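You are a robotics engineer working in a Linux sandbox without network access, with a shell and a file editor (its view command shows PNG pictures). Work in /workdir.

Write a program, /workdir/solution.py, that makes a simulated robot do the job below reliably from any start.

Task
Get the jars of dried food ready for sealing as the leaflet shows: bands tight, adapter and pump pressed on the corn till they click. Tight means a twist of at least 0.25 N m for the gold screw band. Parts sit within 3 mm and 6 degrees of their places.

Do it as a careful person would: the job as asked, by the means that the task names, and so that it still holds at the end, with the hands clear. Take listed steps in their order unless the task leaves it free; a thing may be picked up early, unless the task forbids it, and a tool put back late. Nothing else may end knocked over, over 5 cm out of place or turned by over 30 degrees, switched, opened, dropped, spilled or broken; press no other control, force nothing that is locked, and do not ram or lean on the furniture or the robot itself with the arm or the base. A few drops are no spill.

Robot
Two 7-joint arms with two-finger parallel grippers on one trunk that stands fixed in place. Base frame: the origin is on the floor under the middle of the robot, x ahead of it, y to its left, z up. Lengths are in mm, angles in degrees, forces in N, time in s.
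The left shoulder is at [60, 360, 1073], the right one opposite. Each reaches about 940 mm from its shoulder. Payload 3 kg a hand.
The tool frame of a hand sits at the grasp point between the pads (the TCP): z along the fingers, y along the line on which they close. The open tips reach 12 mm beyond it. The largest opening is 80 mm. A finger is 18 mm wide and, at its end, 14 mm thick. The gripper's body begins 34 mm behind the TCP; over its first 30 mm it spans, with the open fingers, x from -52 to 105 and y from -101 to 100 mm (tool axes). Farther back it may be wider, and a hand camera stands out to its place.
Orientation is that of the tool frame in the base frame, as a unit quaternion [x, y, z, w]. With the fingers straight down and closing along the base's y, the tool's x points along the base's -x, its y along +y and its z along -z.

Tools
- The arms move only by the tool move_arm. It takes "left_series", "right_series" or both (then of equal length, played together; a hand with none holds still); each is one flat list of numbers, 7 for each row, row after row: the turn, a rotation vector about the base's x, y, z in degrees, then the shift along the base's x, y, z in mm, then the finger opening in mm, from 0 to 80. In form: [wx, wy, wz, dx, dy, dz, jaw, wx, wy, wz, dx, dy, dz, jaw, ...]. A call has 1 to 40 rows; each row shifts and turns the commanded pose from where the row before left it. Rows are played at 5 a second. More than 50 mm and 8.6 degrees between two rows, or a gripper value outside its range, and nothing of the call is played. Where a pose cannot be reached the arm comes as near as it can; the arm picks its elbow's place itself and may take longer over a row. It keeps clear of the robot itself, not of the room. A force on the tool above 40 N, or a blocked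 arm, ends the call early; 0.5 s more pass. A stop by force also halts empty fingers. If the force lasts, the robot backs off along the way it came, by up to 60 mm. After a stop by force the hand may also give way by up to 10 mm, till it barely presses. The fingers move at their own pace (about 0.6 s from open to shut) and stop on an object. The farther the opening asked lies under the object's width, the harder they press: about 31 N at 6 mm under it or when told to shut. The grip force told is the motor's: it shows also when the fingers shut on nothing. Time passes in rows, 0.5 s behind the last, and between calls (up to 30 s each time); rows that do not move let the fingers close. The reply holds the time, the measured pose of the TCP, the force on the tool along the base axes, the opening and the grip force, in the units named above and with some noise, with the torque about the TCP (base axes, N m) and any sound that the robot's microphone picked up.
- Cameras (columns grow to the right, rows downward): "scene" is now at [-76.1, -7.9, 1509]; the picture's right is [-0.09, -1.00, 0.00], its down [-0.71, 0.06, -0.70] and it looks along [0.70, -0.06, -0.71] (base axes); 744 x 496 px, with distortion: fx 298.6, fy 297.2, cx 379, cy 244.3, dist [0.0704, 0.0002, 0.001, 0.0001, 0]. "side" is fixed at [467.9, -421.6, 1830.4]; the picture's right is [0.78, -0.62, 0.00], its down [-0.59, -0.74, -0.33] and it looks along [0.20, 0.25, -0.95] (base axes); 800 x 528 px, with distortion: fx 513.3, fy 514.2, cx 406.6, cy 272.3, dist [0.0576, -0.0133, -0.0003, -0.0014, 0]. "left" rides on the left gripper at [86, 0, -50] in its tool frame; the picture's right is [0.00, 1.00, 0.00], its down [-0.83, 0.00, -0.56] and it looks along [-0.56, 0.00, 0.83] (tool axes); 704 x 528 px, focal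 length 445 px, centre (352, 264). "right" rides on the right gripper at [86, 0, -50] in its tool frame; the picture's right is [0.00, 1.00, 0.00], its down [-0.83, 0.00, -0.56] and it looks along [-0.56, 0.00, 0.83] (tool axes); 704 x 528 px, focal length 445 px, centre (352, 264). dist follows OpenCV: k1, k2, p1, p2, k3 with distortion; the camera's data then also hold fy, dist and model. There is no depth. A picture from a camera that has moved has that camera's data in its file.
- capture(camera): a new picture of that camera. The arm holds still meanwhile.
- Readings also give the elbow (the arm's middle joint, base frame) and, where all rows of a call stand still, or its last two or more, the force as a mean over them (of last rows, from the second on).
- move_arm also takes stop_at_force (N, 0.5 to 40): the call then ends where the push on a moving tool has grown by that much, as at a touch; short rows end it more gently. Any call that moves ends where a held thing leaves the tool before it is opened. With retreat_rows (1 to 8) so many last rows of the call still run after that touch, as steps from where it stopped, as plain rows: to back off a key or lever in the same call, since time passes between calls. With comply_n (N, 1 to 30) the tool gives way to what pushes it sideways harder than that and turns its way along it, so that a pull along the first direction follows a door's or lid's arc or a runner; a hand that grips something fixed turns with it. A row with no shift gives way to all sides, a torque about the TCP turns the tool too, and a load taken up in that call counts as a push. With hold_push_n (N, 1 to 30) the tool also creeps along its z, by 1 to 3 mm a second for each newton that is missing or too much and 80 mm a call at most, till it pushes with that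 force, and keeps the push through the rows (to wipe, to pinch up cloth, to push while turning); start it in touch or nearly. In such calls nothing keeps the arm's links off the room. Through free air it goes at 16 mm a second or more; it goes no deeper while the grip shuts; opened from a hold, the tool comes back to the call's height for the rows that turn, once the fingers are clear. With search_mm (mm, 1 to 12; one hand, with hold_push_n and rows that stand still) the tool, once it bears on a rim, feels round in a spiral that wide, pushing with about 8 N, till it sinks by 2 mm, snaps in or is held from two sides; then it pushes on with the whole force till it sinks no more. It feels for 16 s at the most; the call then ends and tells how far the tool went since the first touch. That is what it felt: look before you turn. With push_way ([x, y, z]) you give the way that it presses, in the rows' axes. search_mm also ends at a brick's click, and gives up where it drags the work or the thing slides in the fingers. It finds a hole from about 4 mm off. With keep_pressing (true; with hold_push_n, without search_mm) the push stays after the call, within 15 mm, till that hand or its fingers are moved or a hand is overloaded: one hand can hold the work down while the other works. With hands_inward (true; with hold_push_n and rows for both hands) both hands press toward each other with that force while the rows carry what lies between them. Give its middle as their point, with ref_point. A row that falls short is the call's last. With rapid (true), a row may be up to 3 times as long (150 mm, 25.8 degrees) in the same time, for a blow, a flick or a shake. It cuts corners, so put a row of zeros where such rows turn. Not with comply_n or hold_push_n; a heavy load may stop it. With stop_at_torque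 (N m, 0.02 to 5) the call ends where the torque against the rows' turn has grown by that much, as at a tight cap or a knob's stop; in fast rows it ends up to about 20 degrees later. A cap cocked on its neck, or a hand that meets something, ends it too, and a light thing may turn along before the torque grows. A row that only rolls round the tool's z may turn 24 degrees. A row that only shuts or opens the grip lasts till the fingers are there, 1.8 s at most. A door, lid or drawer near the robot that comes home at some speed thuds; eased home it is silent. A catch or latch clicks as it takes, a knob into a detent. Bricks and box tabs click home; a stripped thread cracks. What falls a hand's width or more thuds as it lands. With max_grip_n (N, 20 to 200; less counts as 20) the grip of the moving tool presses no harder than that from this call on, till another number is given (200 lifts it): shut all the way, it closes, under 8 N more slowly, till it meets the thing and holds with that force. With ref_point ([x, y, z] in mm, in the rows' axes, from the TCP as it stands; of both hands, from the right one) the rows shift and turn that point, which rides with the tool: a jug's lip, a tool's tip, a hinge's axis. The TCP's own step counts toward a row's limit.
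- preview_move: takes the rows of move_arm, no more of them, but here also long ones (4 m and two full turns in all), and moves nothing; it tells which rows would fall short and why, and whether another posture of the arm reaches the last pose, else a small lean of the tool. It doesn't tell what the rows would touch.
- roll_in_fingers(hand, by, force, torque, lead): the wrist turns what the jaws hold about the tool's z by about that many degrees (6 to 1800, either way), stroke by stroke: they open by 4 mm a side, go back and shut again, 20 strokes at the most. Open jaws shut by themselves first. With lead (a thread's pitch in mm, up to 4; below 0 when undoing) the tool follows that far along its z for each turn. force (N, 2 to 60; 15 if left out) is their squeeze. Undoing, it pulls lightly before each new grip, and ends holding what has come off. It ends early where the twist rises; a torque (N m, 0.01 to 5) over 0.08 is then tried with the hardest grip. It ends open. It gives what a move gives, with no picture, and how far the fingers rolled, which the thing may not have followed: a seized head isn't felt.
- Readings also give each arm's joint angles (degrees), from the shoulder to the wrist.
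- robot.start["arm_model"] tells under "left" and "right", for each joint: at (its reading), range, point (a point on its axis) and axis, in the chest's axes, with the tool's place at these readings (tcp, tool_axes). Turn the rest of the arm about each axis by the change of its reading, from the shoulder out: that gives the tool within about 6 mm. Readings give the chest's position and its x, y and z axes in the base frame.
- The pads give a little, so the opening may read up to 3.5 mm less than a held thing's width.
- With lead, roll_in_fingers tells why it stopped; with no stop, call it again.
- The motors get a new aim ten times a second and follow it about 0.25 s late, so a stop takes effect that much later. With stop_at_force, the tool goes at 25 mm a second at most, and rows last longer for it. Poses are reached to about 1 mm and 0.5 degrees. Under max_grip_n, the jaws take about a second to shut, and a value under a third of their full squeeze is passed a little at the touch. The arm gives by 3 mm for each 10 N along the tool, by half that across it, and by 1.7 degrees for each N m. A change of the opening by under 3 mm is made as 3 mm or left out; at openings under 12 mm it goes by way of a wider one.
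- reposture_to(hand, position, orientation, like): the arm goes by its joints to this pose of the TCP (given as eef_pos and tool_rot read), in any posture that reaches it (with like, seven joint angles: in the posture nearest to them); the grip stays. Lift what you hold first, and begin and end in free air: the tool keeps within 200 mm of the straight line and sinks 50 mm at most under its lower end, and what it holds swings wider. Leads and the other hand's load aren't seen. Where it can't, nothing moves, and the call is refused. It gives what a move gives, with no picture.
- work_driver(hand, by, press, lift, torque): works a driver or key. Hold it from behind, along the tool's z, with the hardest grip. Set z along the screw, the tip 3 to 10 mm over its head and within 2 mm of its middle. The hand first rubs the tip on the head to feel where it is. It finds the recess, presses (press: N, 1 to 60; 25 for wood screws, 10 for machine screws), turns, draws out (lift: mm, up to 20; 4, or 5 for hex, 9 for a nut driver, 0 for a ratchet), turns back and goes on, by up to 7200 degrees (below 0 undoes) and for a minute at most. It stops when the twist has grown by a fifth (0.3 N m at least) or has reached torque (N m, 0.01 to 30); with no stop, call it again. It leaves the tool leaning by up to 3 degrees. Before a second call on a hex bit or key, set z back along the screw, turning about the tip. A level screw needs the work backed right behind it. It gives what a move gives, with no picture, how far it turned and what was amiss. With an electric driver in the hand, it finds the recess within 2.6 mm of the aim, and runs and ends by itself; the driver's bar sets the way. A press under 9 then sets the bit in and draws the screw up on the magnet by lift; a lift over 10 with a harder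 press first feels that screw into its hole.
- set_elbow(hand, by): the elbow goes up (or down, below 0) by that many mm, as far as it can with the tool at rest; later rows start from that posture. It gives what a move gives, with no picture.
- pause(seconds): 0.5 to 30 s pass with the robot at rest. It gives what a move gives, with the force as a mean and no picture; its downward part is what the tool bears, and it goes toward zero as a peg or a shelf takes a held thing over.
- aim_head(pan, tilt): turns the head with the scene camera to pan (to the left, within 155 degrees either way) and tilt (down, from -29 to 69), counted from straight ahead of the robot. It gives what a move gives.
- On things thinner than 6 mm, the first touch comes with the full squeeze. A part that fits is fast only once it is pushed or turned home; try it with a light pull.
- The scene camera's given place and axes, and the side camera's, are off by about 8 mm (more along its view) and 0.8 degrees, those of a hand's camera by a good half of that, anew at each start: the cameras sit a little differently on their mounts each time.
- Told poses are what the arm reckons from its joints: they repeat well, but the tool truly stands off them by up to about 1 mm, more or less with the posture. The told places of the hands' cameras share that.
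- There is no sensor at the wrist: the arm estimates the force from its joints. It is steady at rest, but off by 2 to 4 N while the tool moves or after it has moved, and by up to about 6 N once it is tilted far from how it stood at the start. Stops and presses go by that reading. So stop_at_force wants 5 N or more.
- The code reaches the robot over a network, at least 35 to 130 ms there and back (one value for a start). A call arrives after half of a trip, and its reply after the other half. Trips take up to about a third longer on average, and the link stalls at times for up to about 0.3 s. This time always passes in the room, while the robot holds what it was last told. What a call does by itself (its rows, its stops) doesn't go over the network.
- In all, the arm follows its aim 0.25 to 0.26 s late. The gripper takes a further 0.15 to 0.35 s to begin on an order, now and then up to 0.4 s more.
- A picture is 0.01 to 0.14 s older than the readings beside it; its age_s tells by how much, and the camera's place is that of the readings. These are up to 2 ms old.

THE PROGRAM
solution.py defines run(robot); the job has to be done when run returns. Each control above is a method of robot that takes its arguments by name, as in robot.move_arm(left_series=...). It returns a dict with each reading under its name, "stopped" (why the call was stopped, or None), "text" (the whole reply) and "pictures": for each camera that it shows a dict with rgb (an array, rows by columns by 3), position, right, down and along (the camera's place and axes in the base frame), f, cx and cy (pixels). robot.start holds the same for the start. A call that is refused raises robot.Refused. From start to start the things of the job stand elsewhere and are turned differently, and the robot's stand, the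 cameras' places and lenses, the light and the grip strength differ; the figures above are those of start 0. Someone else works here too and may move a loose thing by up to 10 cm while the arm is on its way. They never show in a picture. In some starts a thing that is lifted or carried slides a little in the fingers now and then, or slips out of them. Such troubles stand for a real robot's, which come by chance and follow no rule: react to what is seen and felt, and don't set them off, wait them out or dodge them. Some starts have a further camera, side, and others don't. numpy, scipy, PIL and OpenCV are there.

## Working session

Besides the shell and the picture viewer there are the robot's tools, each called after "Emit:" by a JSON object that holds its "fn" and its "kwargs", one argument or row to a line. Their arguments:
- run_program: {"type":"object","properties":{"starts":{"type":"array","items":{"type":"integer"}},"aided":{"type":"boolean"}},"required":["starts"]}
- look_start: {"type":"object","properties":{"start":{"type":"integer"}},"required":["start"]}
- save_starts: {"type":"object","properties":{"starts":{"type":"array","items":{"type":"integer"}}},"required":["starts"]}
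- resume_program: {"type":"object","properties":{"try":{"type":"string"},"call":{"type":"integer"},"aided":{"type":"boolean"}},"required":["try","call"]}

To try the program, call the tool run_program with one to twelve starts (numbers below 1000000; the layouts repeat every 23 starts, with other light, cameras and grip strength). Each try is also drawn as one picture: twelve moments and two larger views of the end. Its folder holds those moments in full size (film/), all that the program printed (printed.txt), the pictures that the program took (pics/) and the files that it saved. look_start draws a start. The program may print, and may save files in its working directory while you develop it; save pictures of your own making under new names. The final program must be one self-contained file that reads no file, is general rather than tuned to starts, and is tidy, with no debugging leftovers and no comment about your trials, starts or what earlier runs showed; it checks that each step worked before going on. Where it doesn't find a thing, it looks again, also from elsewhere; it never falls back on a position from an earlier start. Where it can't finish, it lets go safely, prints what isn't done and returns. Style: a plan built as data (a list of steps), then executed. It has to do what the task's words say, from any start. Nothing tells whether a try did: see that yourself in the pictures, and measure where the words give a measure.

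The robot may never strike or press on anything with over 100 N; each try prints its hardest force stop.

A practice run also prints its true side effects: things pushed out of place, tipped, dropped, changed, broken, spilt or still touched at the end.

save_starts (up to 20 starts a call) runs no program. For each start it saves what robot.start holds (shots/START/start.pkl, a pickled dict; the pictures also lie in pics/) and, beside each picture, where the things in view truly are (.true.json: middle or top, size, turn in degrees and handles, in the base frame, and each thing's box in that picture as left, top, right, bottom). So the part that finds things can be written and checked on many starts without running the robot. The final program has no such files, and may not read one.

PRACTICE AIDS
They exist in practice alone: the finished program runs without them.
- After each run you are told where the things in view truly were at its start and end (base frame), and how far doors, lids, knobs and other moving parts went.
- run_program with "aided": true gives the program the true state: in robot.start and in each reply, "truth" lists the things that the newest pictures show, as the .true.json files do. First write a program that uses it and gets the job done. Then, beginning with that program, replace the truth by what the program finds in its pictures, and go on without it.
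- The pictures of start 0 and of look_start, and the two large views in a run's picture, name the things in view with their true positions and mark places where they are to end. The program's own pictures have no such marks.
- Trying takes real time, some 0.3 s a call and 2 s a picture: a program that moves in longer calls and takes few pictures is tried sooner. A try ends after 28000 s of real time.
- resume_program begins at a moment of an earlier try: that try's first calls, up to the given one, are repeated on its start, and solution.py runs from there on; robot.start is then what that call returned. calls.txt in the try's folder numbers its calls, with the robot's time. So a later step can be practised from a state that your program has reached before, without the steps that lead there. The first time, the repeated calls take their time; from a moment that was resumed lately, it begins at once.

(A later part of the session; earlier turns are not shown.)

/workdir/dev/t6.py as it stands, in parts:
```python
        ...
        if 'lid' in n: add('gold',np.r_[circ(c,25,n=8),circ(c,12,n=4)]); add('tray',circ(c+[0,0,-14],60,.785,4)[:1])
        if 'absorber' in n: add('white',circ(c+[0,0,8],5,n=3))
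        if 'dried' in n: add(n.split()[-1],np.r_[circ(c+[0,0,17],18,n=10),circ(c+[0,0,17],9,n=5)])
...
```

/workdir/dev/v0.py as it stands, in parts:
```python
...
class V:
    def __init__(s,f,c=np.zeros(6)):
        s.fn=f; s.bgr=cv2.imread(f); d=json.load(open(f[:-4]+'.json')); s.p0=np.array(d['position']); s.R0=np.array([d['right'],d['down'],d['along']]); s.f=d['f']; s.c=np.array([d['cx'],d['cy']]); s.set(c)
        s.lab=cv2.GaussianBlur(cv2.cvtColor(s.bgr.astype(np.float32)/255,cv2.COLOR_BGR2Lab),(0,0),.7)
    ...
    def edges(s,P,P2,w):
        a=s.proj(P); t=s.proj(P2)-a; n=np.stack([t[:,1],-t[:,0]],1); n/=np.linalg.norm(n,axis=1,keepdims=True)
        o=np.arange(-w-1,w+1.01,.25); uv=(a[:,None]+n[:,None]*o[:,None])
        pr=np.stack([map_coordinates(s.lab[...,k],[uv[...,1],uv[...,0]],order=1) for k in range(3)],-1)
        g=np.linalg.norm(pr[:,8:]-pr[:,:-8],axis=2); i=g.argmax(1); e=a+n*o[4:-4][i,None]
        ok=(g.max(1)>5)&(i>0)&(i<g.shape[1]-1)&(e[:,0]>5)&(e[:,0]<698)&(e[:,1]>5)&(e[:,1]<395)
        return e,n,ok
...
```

View /workdir/dev/a.png

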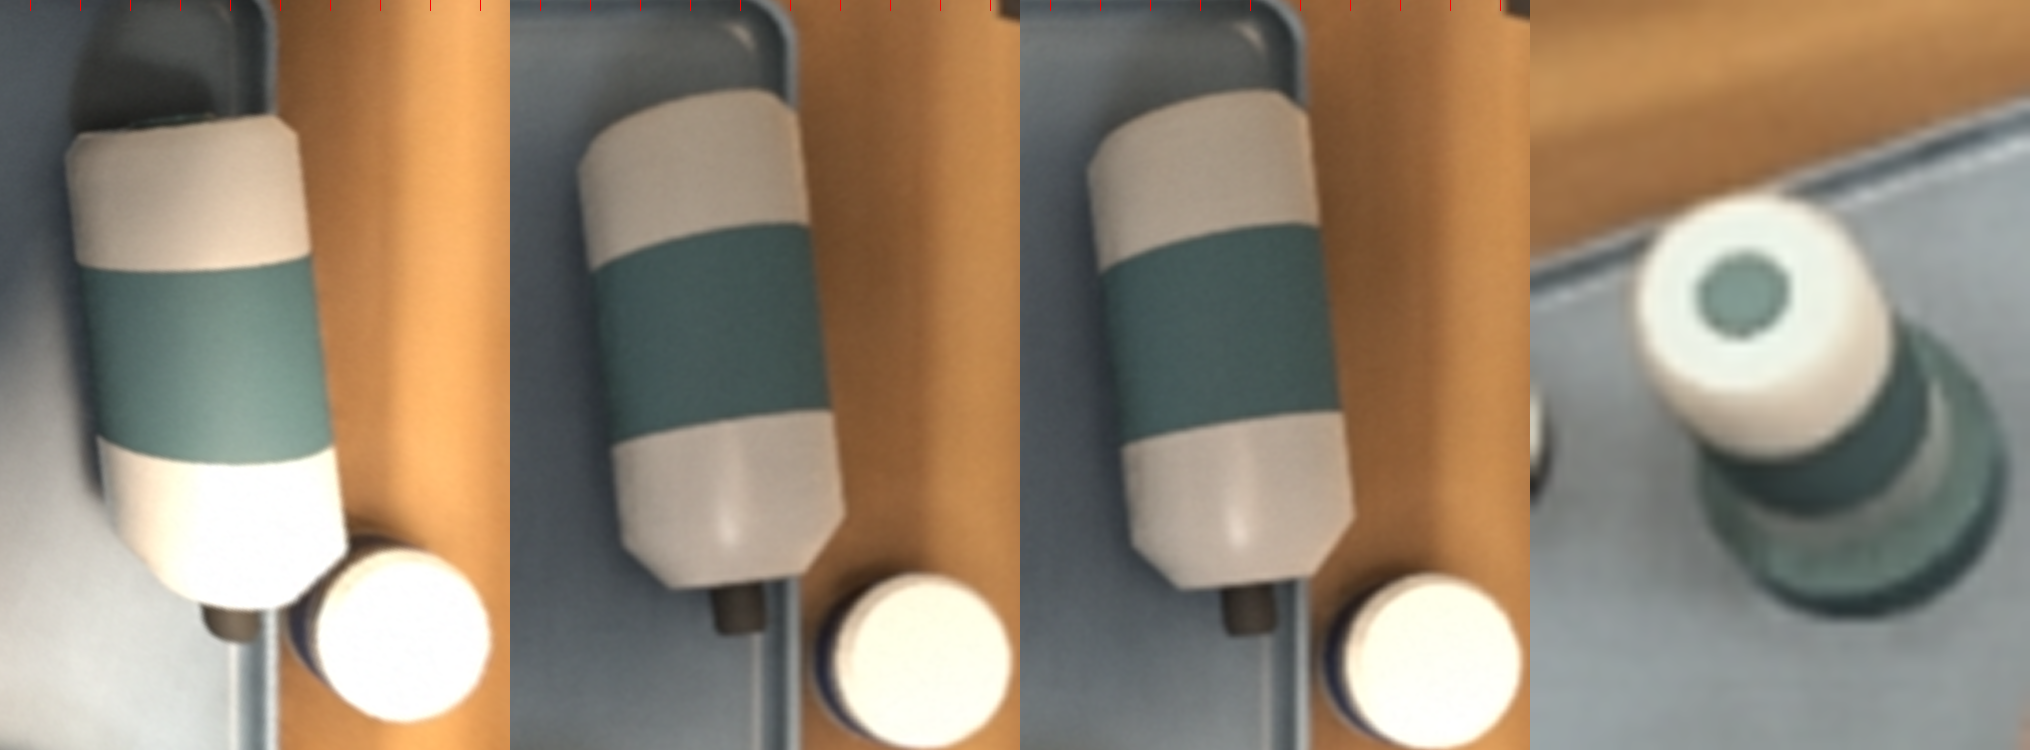

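```bash
cd /workdir/dev; cat > p1.py <<'E'
"""Gets four jars of dried food ready for sealing, in the order of the leaflet.

Lengths are in mm, angles in degrees and forces in N, all in the robot's base frame.
"""
from dataclasses import dataclass, field, replace
from itertools import product

import cv2
import numpy as np
from scipy.optimize import least_squares
from scipy.spatial.transform import Rotation

UP = np.array([0.0, 0.0, 1.0])

# ---------------------------------------------------------------------------------------------
# The parts
# ---------------------------------------------------------------------------------------------

TABLE = 740.0           # height of the table's top
TRAY = 4.4              # a tray's floor over the table
LID_STAND = 12.0        # a lid's stand over the tray
BOARD = 19.0            # the holder's board over the table
RING_PITCH = 114.6
RING_CORNERS = {"peas": (-1, 1), "corn": (-1, -1), "carrots": (1, 1), "beets": (1, -1)}
FOODS = tuple(RING_CORNERS)
FOOD_LEVEL = 68.0       # the food's top over the jar's foot

# Colour classes: ranges of hue and saturation in the plane (log R/G, log B/G).
COLOURS = {
    "wood": (-62, -44, 0.27, 0.66),
    "tray": (105, 150, 0.09, 0.45),
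    "gold": (-105, -63, 0.20, 1.30),
    "teal": (152, 200, 0.16, 0.50),
    "blue": (105, 145, 0.36, 2.00),
    "peas": (-128, -93, 0.35, 2.00),
    "corn": (-92, -64, 0.40, 2.00),
    "carrots": (-50, -15, 0.35, 2.00),
    "beets": (-5, 45, 0.15, 2.00),
    "peas ring": (-140, -108, 0.45, 2.00),
    "corn ring": (-104, -69, 0.50, 3.00),
    "carrots ring": (-62, -35, 0.60, 3.00),
    "beets ring": (22, 60, 0.40, 2.00),
}
WOOD_CHROMA = np.array([0.26, -0.36], np.float32)


@dataclass(frozen=True)
class Shape:
    """A round part, as circles (radius, height, ...) about its axis.

    A slope is that of the surface's normal: 90 along the axis, 0 straight out.
    """
    hull: tuple         # (radius, height): their convex hull is the outline
    rims: tuple         # (radius, height, slope): edges on the surface
    patches: tuple      # (radius, height, slope, colour): what it looks like
    beside: tuple       # (radius, height, colour): where that colour has to end
    height: float

    @property
    def radius(self):
        return max(radius for radius, _ in self.hull)


def jar_shape(food):
    return Shape(hull=((36.6, 5), (36.6, 71), (34.8, 80), (34.2, 91), (32.3, 97.3)),
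                 rims=((32.3, 97.3, 90), (29.6, 98, 90), (30.5, 64, 90),
                       (36.8, 25, 0), (36.8, 50, 0)),
                 patches=tuple((r, 66, 90, c) for r in (8, 17, 25) for c in (food, "grainy")),
                 beside=((48, 66, food), (52, 66, "grainy")), height=98)


def ring_shape(food):
    colour = food + " ring"
    return Shape(hull=((43.7, 0), (43.7, 18.5)), rims=((43.7, 18.5, 90),),
                 patches=((41.5, 18.5, 90, colour),), beside=((57, 10, colour),), height=18.5)


SHAPES = {
    "absorber": Shape(hull=((18, 1.5), (18, 14.5), (16.6, 16)),
                      rims=((18, 5, 0), (18, 11, 0)),
                      patches=((5, 16, 90, "white"), (13, 16, 90, "white")),
                      beside=((28, 9, "white"),), height=16),
    "lid": Shape(hull=((34, 0.8), (33.6, 3)), rims=(),
                 patches=tuple((r, 3, 90, "gold") for r in (6, 15, 24, 31)),
                 beside=((41, 3, "gold"),), height=3),
    "band": Shape(hull=((36.2, 0.5), (36, 14.5), (34.8, 17)), rims=((28.5, 17, 90),),
                  patches=((32, 17, 90, "gold"),),
                  beside=((8, 9, "gold"), (48, 9, "gold")), height=17),
    "adapter": Shape(hull=((42.8, 1), (42.7, 18), (39.7, 25)),
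                     rims=((5.5, 49.5, 90), (16.3, 51, 90)),
                     patches=((11, 51, 90, "teal"), (26, 30, 90, "teal"), (36, 26, 90, "teal")),
                     beside=((56, 14, "teal"),), height=51),
    "stand": Shape(hull=((26.6, 0), (26.6, 19)), rims=((17.2, 19, 90), (26.6, 19, 90)),
                   patches=((22, 19, 90, "teal"),), beside=((38, 10, "teal"),), height=19),
    "pump": Shape(hull=((13, 10), (20, 21), (20, 98), (17.5, 101)),
                  rims=((20, 41, 0), (20, 76, 0), (9, 101, 90)),
                  patches=((20, 30, 0, "white"), (20, 48, 0, "teal"), (20, 69, 0, "teal"),
                           (20, 88, 0, "white"), (14, 101, 90, "white"), (16, 15, -33, "white")),
                  beside=((31, 58, "teal"),), height=101),
    **{food: jar_shape(food) for food in FOODS},
    **{food + " ring": ring_shape(food) for food in FOODS},
}


@dataclass(eq=False)
class Thing:
    """A part and its pose: the middle of its foot, and the axis from there to its top."""
    kind: str
    foot: np.ndarray
    axis: np.ndarray = field(default_factory=UP.copy)
    edges: float = 0.0      # share of its outline that was seen
    colour: float = 0.0     # how well its colours matched

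    @property
    def shape(self):
        return SHAPES[self.kind]

    @property
    def middle(self):
        return self.at(self.shape.height / 2)

    @property
    def score(self):
        return self.edges + self.colour

    def at(self, height):
        return self.foot + height * self.axis

    def skin(self):
        """Points on its surface, for keeping clear of it."""
        circles = list(self.shape.hull) + [rim[:2] for rim in self.shape.rims]
        for (r0, h0), (r1, h1) in zip(self.shape.hull, self.shape.hull[1:]):
            circles += [(max(r0, r1), h) for h in np.arange(h0 + 12, h1, 12)]
        circles += [(r / 2, h) for r, h in (self.shape.hull[0], self.shape.hull[-1])]
        rounds = [self.at(h) + r * spokes(self.axis, 20) for r, h in circles]
        return np.concatenate(rounds + [[self.foot]])


# ---------------------------------------------------------------------------------------------
# Geometry
# ---------------------------------------------------------------------------------------------

def unit(v):
    return v / np.maximum(np.linalg.norm(v, axis=-1, keepdims=True), 1e-9)


def turn(rotation_vector):
    return Rotation.from_rotvec(rotation_vector, degrees=True).as_matrix()


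def turn_between(before, after):
    return Rotation.from_matrix(after @ before.T).as_rotvec(degrees=True)


def heading(degrees):
    angle = np.radians(degrees)
    return np.stack([np.cos(angle), np.sin(angle), 0 * angle], -1)


def bearing(v):
    return float(np.degrees(np.arctan2(v[1], v[0])))


def wrap(degrees):
    return (degrees + 180) % 360 - 180


def apart(a, b):
    """The distance of two points as seen from above."""
    return float(np.hypot(a[0] - b[0], a[1] - b[1]))


def at_height(point, z):
    return np.array([point[0], point[1], z], float)


def spokes(axis, count):
    """Unit vectors evenly spread round an axis."""
    first = unit(np.cross([0, 1, 0] if abs(axis[2]) > 0.7 else UP, axis))
    flat = heading(np.arange(count) * 360 / count)
    return flat[:, :1] * first + flat[:, 1:2] * np.cross(axis, first)


def grid(xs, ys, z):
    x, y = np.meshgrid(xs, ys, indexing="ij")
    return np.stack([x, y, np.full(x.shape, float(z))], -1)


# ---------------------------------------------------------------------------------------------
# Seeing
# ---------------------------------------------------------------------------------------------

def chroma(rgb):
    logs = np.log(cv2.GaussianBlur(rgb.astype(np.float32), (0, 0), 0.9) + 6)
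    return logs[..., [0, 2]] - logs[..., [1]]


def colour_cast(pictures):
    """The colour of the light as a camera shows it, judged by the wood in its pictures."""
    tones = np.concatenate([chroma(p["rgb"])[(p["rgb"].max(-1) < 245) & (p["rgb"].max(-1) > 70)][::7]
                            for p in pictures])
    wood = np.array([0.34, -0.48])
    for reach in (0.2, 0.12, 0.1):
        near = np.linalg.norm(tones - wood, axis=1) < reach
        if near.any():
            wood = np.median(tones[near], axis=0)
    return (wood - WOOD_CHROMA).astype(np.float32)


class View:
    """A hand camera's picture. mount corrects the camera's told place: a shift and a turn."""

    def __init__(self, picture, mount, cast):
        self.picture = picture
        self.rgb = np.asarray(picture["rgb"])
        self.focal = picture["f"]
        self.centre = np.array([picture["cx"], picture["cy"]])
        self.cast = cast
        self.remount(mount)
        lab = cv2.cvtColor(self.rgb.astype(np.float32) / 255, cv2.COLOR_RGB2Lab)
        self.lab = cv2.GaussianBlur(lab, (0, 0), 0.8)
        self.slopes = [cv2.Sobel(self.lab, -1, *order, scale=1 / 8) for order in ((1, 0), (0, 1))]
        tone = chroma(self.rgb) - cast
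        self.hue = np.degrees(np.arctan2(tone[..., 1], tone[..., 0]))
        self.saturation = np.linalg.norm(tone, axis=-1)
        self.clear = np.pad(np.ones(np.array(self.hue.shape) - 6, np.float32), 3)
        self.masks = {}

    def remount(self, mount):
        told = np.array([self.picture[key] for key in ("right", "down", "along")])
        self.place = np.asarray(self.picture["position"]) + mount[:3] @ told
        self.axes = turn(mount[3:]) @ told

    def project(self, points):
        local = (points - self.place) @ self.axes.T
        return local[..., :2] / np.maximum(local[..., 2:], 1.0) * self.focal + self.centre

    def lift(self, pixels, z):
        """The points at height z that show at these pixels."""
        flat = (np.asarray(pixels, float) - self.centre) / self.focal
        rays = np.concatenate([flat, np.ones_like(flat[..., :1])], -1) @ self.axes
        return self.place + rays * (z - self.place[2]) / np.minimum(rays[..., 2:], -1e-3)

    def hide(self, points):
        """Leaves out of account what lies behind the hull of these points."""
        pixels = np.clip(self.project(points), -3000, 3000).astype(np.int32)
        cv2.fillConvexPoly(self.clear, cv2.convexHull(pixels), 0)

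    def mask(self, colour):
        if colour not in self.masks:
            self.masks[colour] = self.classify(colour).astype(np.float32)
        return self.masks[colour]

    def classify(self, colour):
        light = self.lab[..., 0]
        if colour == "grainy":
            along, across = (slope[..., 0] / (light + 15) for slope in self.slopes)
            xx, yy, xy = (cv2.GaussianBlur(m, (0, 0), 4)
                          for m in (along * along, across * across, along * across))
            return xx + yy - np.hypot(xx - yy, 2 * xy) > 0.0004
        if colour == "white":
            warm = (abs(wrap(self.hue + 60)) < 70) & (self.saturation < 0.17)
            return ((warm | (self.saturation < 0.085)) & (light > 25)) | (self.rgb.min(-1) > 232)
        low, high, pale, deep = COLOURS[colour]
        return (((self.hue - low) % 360 < high - low)
                & (self.saturation > pale) & (self.saturation < deep))


def sample(image, pixels):
    """The image's values at any array of pixel positions; zero outside of it."""
    flat = np.clip(pixels.reshape(-1, 2), -9, 9999).astype(np.float32)
    table = np.resize(flat, (len(flat) // 512 + 1, 512, 2))
    values = cv2.remap(image, table, None, cv2.INTER_LINEAR).reshape(-1, *image.shape[2:])
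    return values[:len(flat)].reshape(pixels.shape[:-1] + image.shape[2:])


def facing(view, points, out, axis, slope):
    normal = out * np.cos(np.radians(slope)) + axis * np.sin(np.radians(slope))
    return (unit(view.place - points) * normal).sum(-1)


def colour_match(view, shape, feet, axis):
    """How well the colours fit a part at each of these places: 1 at best."""
    out = spokes(axis, 16)
    feet = feet[..., None, :]
    hits = seen = due = 0
    for radius, height, slope, colour in shape.patches:
        points = feet + radius * out + height * axis
        pixels = view.project(points)
        faces = facing(view, points, out, axis, slope) > 0.25
        shown = faces * sample(view.clear, pixels)
        hits = hits + (shown * sample(view.mask(colour), pixels)).sum(-1)
        seen, due = seen + shown.sum(-1), due + faces.sum(-1)
    spill = 0
    for radius, height, colour in shape.beside:
        pixels = view.project(feet + radius * out + height * axis)
        shown = sample(view.clear, pixels)
        share = (shown * sample(view.mask(colour), pixels)).sum(-1) / (shown.sum(-1) + 1)
        spill = np.maximum(spill, share)
    return hits / np.maximum(seen, 0.6 * due + 1) * (1 - spill ** 2)


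def outline(view, thing, count=90):
    """Points on the edges that a thing should show, and their normals in the picture."""
    out = spokes(thing.axis, 72)
    cloud = np.concatenate([thing.at(h) + r * out for r, h in thing.shape.hull])
    pixels = view.project(cloud)
    order = cv2.convexHull(pixels.astype(np.float32), returnPoints=False)[:, 0]
    order = np.append(order, order[0])
    sides = np.diff(pixels[order], axis=0)
    run = np.append(0, np.cumsum(np.linalg.norm(sides, axis=1) + 1e-6))
    marks = (np.arange(count) + 0.5) * run[-1] / count
    points = [np.stack([np.interp(marks, run, c) for c in cloud[order].T], -1)]
    tangents = [sides[np.searchsorted(run, marks) - 1]]
    for radius, height, slope in thing.shape.rims:
        rim = thing.at(height) + radius * out
        faces = facing(view, rim, out, thing.axis, slope) > 0.2
        pixels = view.project(rim)
        points.append(rim[faces])
        tangents.append((np.roll(pixels, -1, 0) - np.roll(pixels, 1, 0))[faces])
    return np.concatenate(points), unit(np.concatenate(tangents))[:, ::-1] * [1, -1]


def edge_strength(view, pixels, normals):
    """How strongly the picture changes along the normals, and not across them."""
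    du, dv = (sample(slope, pixels) for slope in view.slopes)
    along = np.linalg.norm(du * normals[..., :1] + dv * normals[..., 1:], axis=-1)
    across = np.linalg.norm(du * normals[..., 1:] - dv * normals[..., :1], axis=-1)
    return np.maximum(along - 1.5 * across, 0) * (sample(view.clear, pixels) > 0.99)


def match_edges(view, thing, reach):
    """Pairs the outline with edges about reach pixels off: points, normals, pixels, share."""
    points, normals = outline(view, thing)
    pixels = view.project(points)
    offsets = np.arange(-2 * reach, 2 * reach + 0.1, 0.25)
    strength = edge_strength(view, pixels[:, None] + offsets[:, None] * normals[:, None],
                             normals[:, None])
    strength = cv2.GaussianBlur(strength, (7, 1), 1.5)
    peak = np.zeros(strength.shape, bool)
    peak[:, 1:-1] = (strength[:, 1:-1] > strength[:, :-2]) & (strength[:, 1:-1] >= strength[:, 2:])
    merit = peak * (strength > 0.6) * np.sqrt(strength) * np.exp(-0.5 * (offsets / reach) ** 2)
    found = merit.max(1) > 0
    offset = offsets[merit.argmax(1)]
    shown = max((sample(view.clear, pixels) > 0.99).sum(), 0.5 * len(points))
    share = (found & (abs(offset) < 1.3)).sum() / shown
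    return points[found], normals[found], (pixels + offset[:, None] * normals)[found], share


def slide_to_edges(view, thing, reach, ways=np.eye(3)[:2]):
    """The thing, shifted along the given ways to where its outline meets most edges."""
    points, normals = outline(view, thing, 60)
    steps = np.linspace(-reach, reach, 2 * min(int(reach / 0.7), 12) + 1)
    shifts = np.array(list(product(steps, repeat=len(ways)))) @ ways
    strength = edge_strength(view, view.project(points + shifts[:, None]), normals)
    return replace(thing, foot=thing.foot + shifts[(strength / (strength + 2)).sum(1).argmax()])


def fit(views, thing, rise=0.0, lean=0.0):
    """Fits a thing's outline to pictures. rise and lean: the doubt about its height and tilt."""
    doubt = np.maximum([30, 30, rise, lean, lean], 0.01)
    guess, pivot, sideways = thing, thing.middle, spokes(thing.axis, 4)[:2]

    def moved(points, change):
        return pivot + change[:3] + (points - pivot) @ turn(change[3:] @ sideways).T

    change = np.zeros(5)
    for reach in (3, 2, 1.5, 1):
        rows, misses = [], []
        for view in views:
            points, normals, pixels, _ = match_edges(view, thing, reach)
            first = pivot + (points - pivot - change[:3]) @ turn(change[3:] @ sideways)
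            now = view.project(points)
            rows.append(np.stack([((view.project(moved(first, change + step)) - now) * normals)
                                  .sum(1) * 100 for step in np.eye(5) / 100], 1))
            misses.append(((pixels - now) * normals).sum(1))
        rows, misses, step = np.concatenate(rows), np.concatenate(misses), np.zeros(5)
        for _ in range(5):
            weighted = rows.T * 0.3 / (1 + ((misses - rows @ step) / (0.5 * reach)) ** 2)
            step = np.linalg.solve(weighted @ rows + np.diag(doubt ** -2),
                                   weighted @ misses - change / doubt ** 2)
        change = change + step
        thing = replace(guess, foot=moved(guess.foot, change),
                        axis=turn(change[3:] @ sideways) @ guess.axis)
    thing.edges = float(np.mean([match_edges(view, thing, 1)[3] for view in views]))
    thing.colour = max(float(colour_match(view, thing.shape, thing.foot, thing.axis))
                       for view in views)
    return thing


def resting_poses(kind):
    """The ways a part may rest on a tray: the height of its middle, and its axis."""
    shape, floor = SHAPES[kind], TABLE + TRAY
    if kind == "pump":
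        lying = [(floor - 2 + shape.radius, heading(a)) for a in range(0, 360, 20)]
        return lying + [(floor + shape.height / 2, UP), (floor - 2 + shape.height / 2, -UP)]
    return [(floor + (LID_STAND if kind == "lid" else 0) + shape.height / 2, UP)]


def find(view, kind, near=None, within=0.0, poses=None, most=8):
    """What looks like this kind of part in a picture, the best first."""
    shape = SHAPES[kind]
    step = 8 if kind == "pump" else 3 if kind == "band" else 5
    places = grid(np.arange(380, 1080, step), np.arange(-760, 660, step), TABLE + 30).reshape(-1, 3)
    if near is not None:
        places = places[np.linalg.norm(places[:, :2] - near[:2], axis=1) < within + step]
    guesses = []
    for level, axis in poses or resting_poses(kind):
        places[:, 2] = level
        middles = places[(sample(view.clear, view.project(places)) > 0)
                         & (unit(view.place - places)[:, 2] > 0.3)]
        feet = middles - axis * shape.height / 2
        match = colour_match(view, shape, feet, axis) if len(feet) else np.zeros(1)
        for _ in range(most):
            best = match.argmax()
            if match[best] < 0.4:
                break
            gaps = np.linalg.norm(feet - feet[best], axis=1)
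            level_with_it = (gaps < 0.6 * shape.radius) & (match > match[best] - 0.04)
            guesses.append(Thing(kind, feet[level_with_it].mean(0), axis, colour=match[best]))
            match[gaps < 1.3 * shape.radius] = 0
    guesses = sorted(guesses, key=lambda guess: -guess.colour)[:most]
    things = [fit([view], slide_to_edges(view, guess, 8), lean=0 if abs(guess.axis[2]) > 0.7 else 8)
              for guess in guesses]
    return distinct(things)


def distinct(things):
    """Keeps the best of those things that stand in one place."""
    kept = []
    for thing in sorted(things, key=lambda t: -t.score):
        if all(apart(thing.middle, other.middle) > 0.75 * (thing.shape.radius + other.shape.radius)
               for other in kept):
            kept.append(thing)
    return kept
E
cat > u.py <<'E'
import json,glob,pickle,sys,time
sys.path.insert(0,'/workdir/dev')
from p1 import *
np.set_printoptions(precision=2,suppress=True,linewidth=170)
def pic(f):
    d=json.load(open(f[:-4]+'.json')); d={k:(np.array(v) if isinstance(v,list) else v) for k,v in d.items()}; d['rgb']=cv2.imread(f)[:,:,::-1].copy(); return d
CT=np.array([[0,1,0],[-.8268,0,-.5624],[-.5624,0,.8268]])
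def tool(p):
    A=np.array([p['right'],p['down'],p['along']]); R=A.T@CT; return p['position']-R@np.array([86.3,0,-50.3]),R
def view(f,mount=np.zeros(6),cast=None,w=80):
    p=pic(f); v=View(p,np.array(mount,float),colour_cast([p]) if cast is None else cast); v.fn=f; t,R=tool(p); v.tcp=t; v.R=R
    for s in (-1,1):
        for b in [((-12,12),(w/2-3,w/2+18),(-12,15)),((-13,13),(w/2+2,w/2+30),(-34,-8))]:
            v.hide(t+(np.array(list(product(*b)))*[1,s,1])@R.T)
    return v
def draw(v,things,im=None):
    im=v.rgb[:,:,::-1].copy() if im is None else im
    for t in things:
        for p in v.project(outline(v,t)[0]): cv2.circle(im,(int(round(p[0])),int(round(p[1]))),0,(255,0,255),-1)
        p=v.project(t.middle).astype(int); cv2.putText(im,'%s %.2f %.2f'%(t.kind[:4],t.edges,t.colour),(int(p[0])-40,int(p[1])),0,.45,(255,255,0),1)
    return im
def tile(ims,cols,sc=1,out='/workdir/dev/a.png'):
    ims=[cv2.resize(i,None,fx=sc,fy=sc,interpolation=cv2.INTER_AREA if sc<1 else cv2.INTER_CUBIC) for i in ims]
    while len(ims)%cols: ims.append(ims[0]*0)
    cv2.imwrite(out,np.vstack([np.hstack(ims[i:i+cols]) for i in range(0,len(ims),cols)]))
CR=np.array([-2.56,.35,-5.75,-.06,.28,0]); CL=np.array([-2.03,-1.0,-7.3,-.16,.39,.02])
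E
cat > t8.py <<'E'
from u import *
for side,c,kinds in (('left',CL,FOODS+('absorber','pump','stand')),('right',CR,('lid','band','adapter'))):
    fs=sorted(glob.glob(f'../runs/004_start0/pics/*_{side}.png'))[1:]; out={}
    t0=time.time()
    for f in fs:
        v=view(f,c)
        for k in kinds:
            for t in find(v,k):
                key=[q for q in out if q[0]==k and apart(q[1:],t.middle)<15] or [(k,*t.middle[:2].round())]
                out.setdefault(key[0],[]).append([*t.middle[:2],t.edges,t.colour,bearing(t.axis)])
    print(side,(time.time()-t0)/len(fs))
    for k in sorted(out):
        a=np.array(out[k])
        if (a[:,2]+a[:,3]).max()>1.1: print(k[0],len(a),np.median(a[:,:2],0),a[:,:2].std(0),'e',a[:,2].round(2),'c',a[:,3].round(2), a[:,4] if k[0]=='pump' else '')
E
python3 t8.py
```

```text
left 1.6214795479407678
absorber 1 [444.15 278.86] [0. 0.] e [0.33] c [0.81] 
absorber 3 [467.7  272.17] [0.25 9.66] e [0.19 0.31 0.21] c [0.59 0.79 0.88] 
absorber 1 [468.17 441.04] [0. 0.] e [0.28] c [0.94] 
absorber 2 [550.46 121.03] [2.19 3.45] e [0.27 0.34] c [0.83 0.67] 
absorber 1 [556.45 135.16] [0. 0.] e [0.33] c [0.89] 
absorber 6 [579.99 290.13] [0.28 0.23] e [0.87 0.79 0.78 0.82 0.69 0.89] c [1. 1. 1. 1. 1. 1.] 
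absorber 1 [643.52  63.41] [0. 0.] e [0.29] c [0.86] 
absorber 8 [667.59 317.26] [0.34 0.27] e [0.79 0.85 0.89 0.87 0.89 0.81 0.75 0.78] c [1.   1.   0.88 1.   1.   1.   1.   1.  ] 
absorber 10 [769.62 214.83] [0.7  0.35] e [0.43 0.59 0.8  0.63 0.56 0.64 0.6  0.83 0.69 0.83] c [0.84 0.99 1.   0.97 0.91 0.68 0.78 0.96 0.97 0.97] 
absorber 8 [828.49 291.76] [3.31 3.74] e [0.33 0.4  0.24 0.41 0.34 0.26 0.31 0.37] c [0.74 0.95 0.73 0.9  0.87 0.68 0.85 0.93] 
absorber 1 [826.54 419.21] [0. 0.] e [0.26] c [0.87] 
absorber 4 [843.99 223.86] [1.61 8.36] e [0.26 0.37 0.22 0.36] c [0.79 0.86 0.77 0.99] 
absorber 1 [844.74 303.52] [0. 0.] e [0.28] c [0.9] 
absorber 2 [856.31 288.24] [0.76 4.6 ] e [0.3  0.36] c [0.84 0.81] 
absorber 5 [859.56 222.92] [4.59 5.11] e [0.41 0.4  0.43 0.32 0.27] c [0.79 0.98 0.86 0.85 0.8 ] 
absorber 6 [880.24 198.2 ] [1.09 1.6 ] e [0.71 0.71 0.85 0.41 0.54 0.48] c [0.94 0.99 0.78 0.97 0.99 0.98] 
absorber 1 [883.73 284.67] [0. 0.] e [0.41] c [0.76] 
beets 4 [674.38 194.68] [1.97 3.16] e [0.47 0.44 0.41 0.44] c [0.68 0.41 0.51 0.5 ] 
beets 6 [694.29 186.28] [0.35 0.45] e [0.63 0.64 0.61 0.62 0.66 0.62] c [0.79 0.75 0.76 0.97 0.81 0.89] 
carrots 1 [678.76  97.05] [0. 0.] e [0.48] c [0.73] 
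carrots 7 [695.12  86.81] [0.52 1.55] e [0.52 0.47 0.49 0.58 0.55 0.6  0.56] c [0.68 0.7  0.83 0.7  0.84 0.43 0.41] 
carrots 6 [694.07 186.79] [3.57 5.51] e [0.63 0.43 0.61 0.61 0.63 0.18] c [0.44 0.39 0.44 0.5  0.49 0.34] 
corn 6 [591.5   85.51] [1.71 5.92] e [0.51 0.53 0.63 0.29 0.27 0.36] c [0.56 0.82 0.76 0.25 0.15 0.19] 
corn 7 [693.94 197.37] [3.44 5.76] e [0.63 0.43 0.45 0.62 0.48 0.63 0.18] c [0.44 0.39 0.47 0.5  0.47 0.49 0.35] 
peas 8 [571.24 185.99] [0.42 0.51] e [0.61 0.58 0.58 0.54 0.48 0.67 0.52 0.5 ] c [0.81 1.   0.76 0.7  0.85 0.71 1.   0.71] 
peas 7 [693.94 197.37] [3.44 5.76] e [0.63 0.43 0.45 0.62 0.48 0.63 0.18] c [0.44 0.39 0.47 0.5  0.47 0.49 0.35] 
pump 2 [397.37 420.1 ] [0.08 0.03] e [0.14 0.12] c [1. 1.] [-120.32  130.28]
pump 1 [468.6  319.12] [0. 0.] e [0.4] c [0.74] [-90.42]
pump 2 [572.11 289.84] [4.2  4.43] e [0.17 0.29] c [0.62 1.  ] [-139.28 -165.49]
pump 1 [568.79 141.13] [0. 0.] e [0.22] c [0.91] [-59.08]
pump 2 [617.69 310.71] [1.31 3.53] e [0.2  0.05] c [1. 1.] [  3.82 -58.5 ]
pump 1 [663.88 315.37] [0. 0.] e [0.18] c [1.] [82.86]
pump 5 [836.24 254.28] [1.34 5.57] e [0.82 0.87 0.7  0.8  0.86] c [0.65 0.69 0.83 0.96 0.81] [ 98.28  98.04  97.57 -83.32  98.5 ]
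stand 10 [798.45 136.78] [0.54 0.3 ] e [0.56 0.87 0.84 0.94 0.98 0.98 0.97 0.94 0.91 0.97] c [0.52 0.75 0.88 1.   1.   1.   1.   1.   0.96 1.  ] 
right 0.29114216566085815
adapter 7 [ 799.24 -339.84] [1.18 1.68] e [0.9  0.38 0.83 0.82 0.72 0.76 0.78] c [0.94 0.49 0.9  0.98 0.95 0.92 0.95] 
band 5 [ 594.49 -323.7 ] [2.58 3.27] e [0.66 0.46 0.47 0.71 0.61] c [0.4  0.34 0.28 0.43 0.42] 
band 4 [ 591.46 -524.96] [0.49 0.3 ] e [0.92 0.94 0.87 0.88] c [0.81 0.81 0.63 0.94] 
band 3 [593.81  89.23] [4.26 0.8 ] e [0.43 0.73 0.5 ] c [0.38 0.45 0.43] 
band 2 [ 692.33 -423.16] [1.77 5.17] e [0.53 0.44] c [0.69 0.49] 
band 5 [ 695.56 -524.97] [2.35 2.61] e [0.55 0.92 0.9  0.94 0.78] c [0.6  1.   0.97 0.47 0.56] 
band 6 [ 801.43 -436.93] [0.26 0.4 ] e [0.97 0.94 0.93 0.85 0.87 0.4 ] c [0.85 1.   0.97 0.94 1.   0.28] 
lid 1 [585.86  89.09] [0. 0.] e [0.57] c [0.58] 
lid 2 [593.81  70.9 ] [3.54 1.6 ] e [0.6  0.51] c [0.6  0.48] 
lid 4 [ 592.05 -424.16] [1.12 0.82] e [1.   0.96 0.72 1.  ] c [0.74 0.91 0.86 0.94] 
lid 8 [ 591.88 -326.36] [6.12 3.62] e [0.87 0.22 0.56 0.56 0.66 0.13 0.81 0.94] c [0.76 0.25 0.44 0.56 0.47 0.28 0.66 0.98] 
lid 1 [ 689.58 -524.24] [0. 0.] e [0.49] c [0.67] 
lid 7 [ 695.95 -424.79] [0.95 1.31] e [0.47 0.47 1.   0.91 0.73 0.92 0.93] c [0.7  0.63 0.79 1.   0.97 0.76 0.85] 
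lid 9 [ 695.82 -325.43] [2.89 3.37] e [1.   0.92 0.39 0.91 0.78 0.93 0.88 0.38 1.04] c [0.98 0.74 0.48 0.71 0.94 0.87 0.64 0.47 0.96] 
lid 1 [ 697.34 -492.33] [0. 0.] e [0.64] c [0.52] 
lid 2 [ 803.81 -443.23] [2.4  4.21] e [0.78 0.44] c [0.57 0.41] 
lid 1 [977.48 -65.59] [0. 0.] e [0.36] c [0.77] 
```

```bash
cd /workdir && ls && ls dev runs
```

```text
dev
pics
runs
shots
solution.py
start0
dev:
a.png
b.png
base0.py
base1.py
leaf.png
m2.py
mont.py
p1.py
side0.png
side12.png
side18.png
side6.png
t1.py
t2.py
t3.py
t4.py
t5.py
t6.py
t7.py
t8.py
tile.py
u.py
v0.py

runs:
003_start0
004_start0
005_start0
006_start0
007_start0
008_start0
009_start0
```

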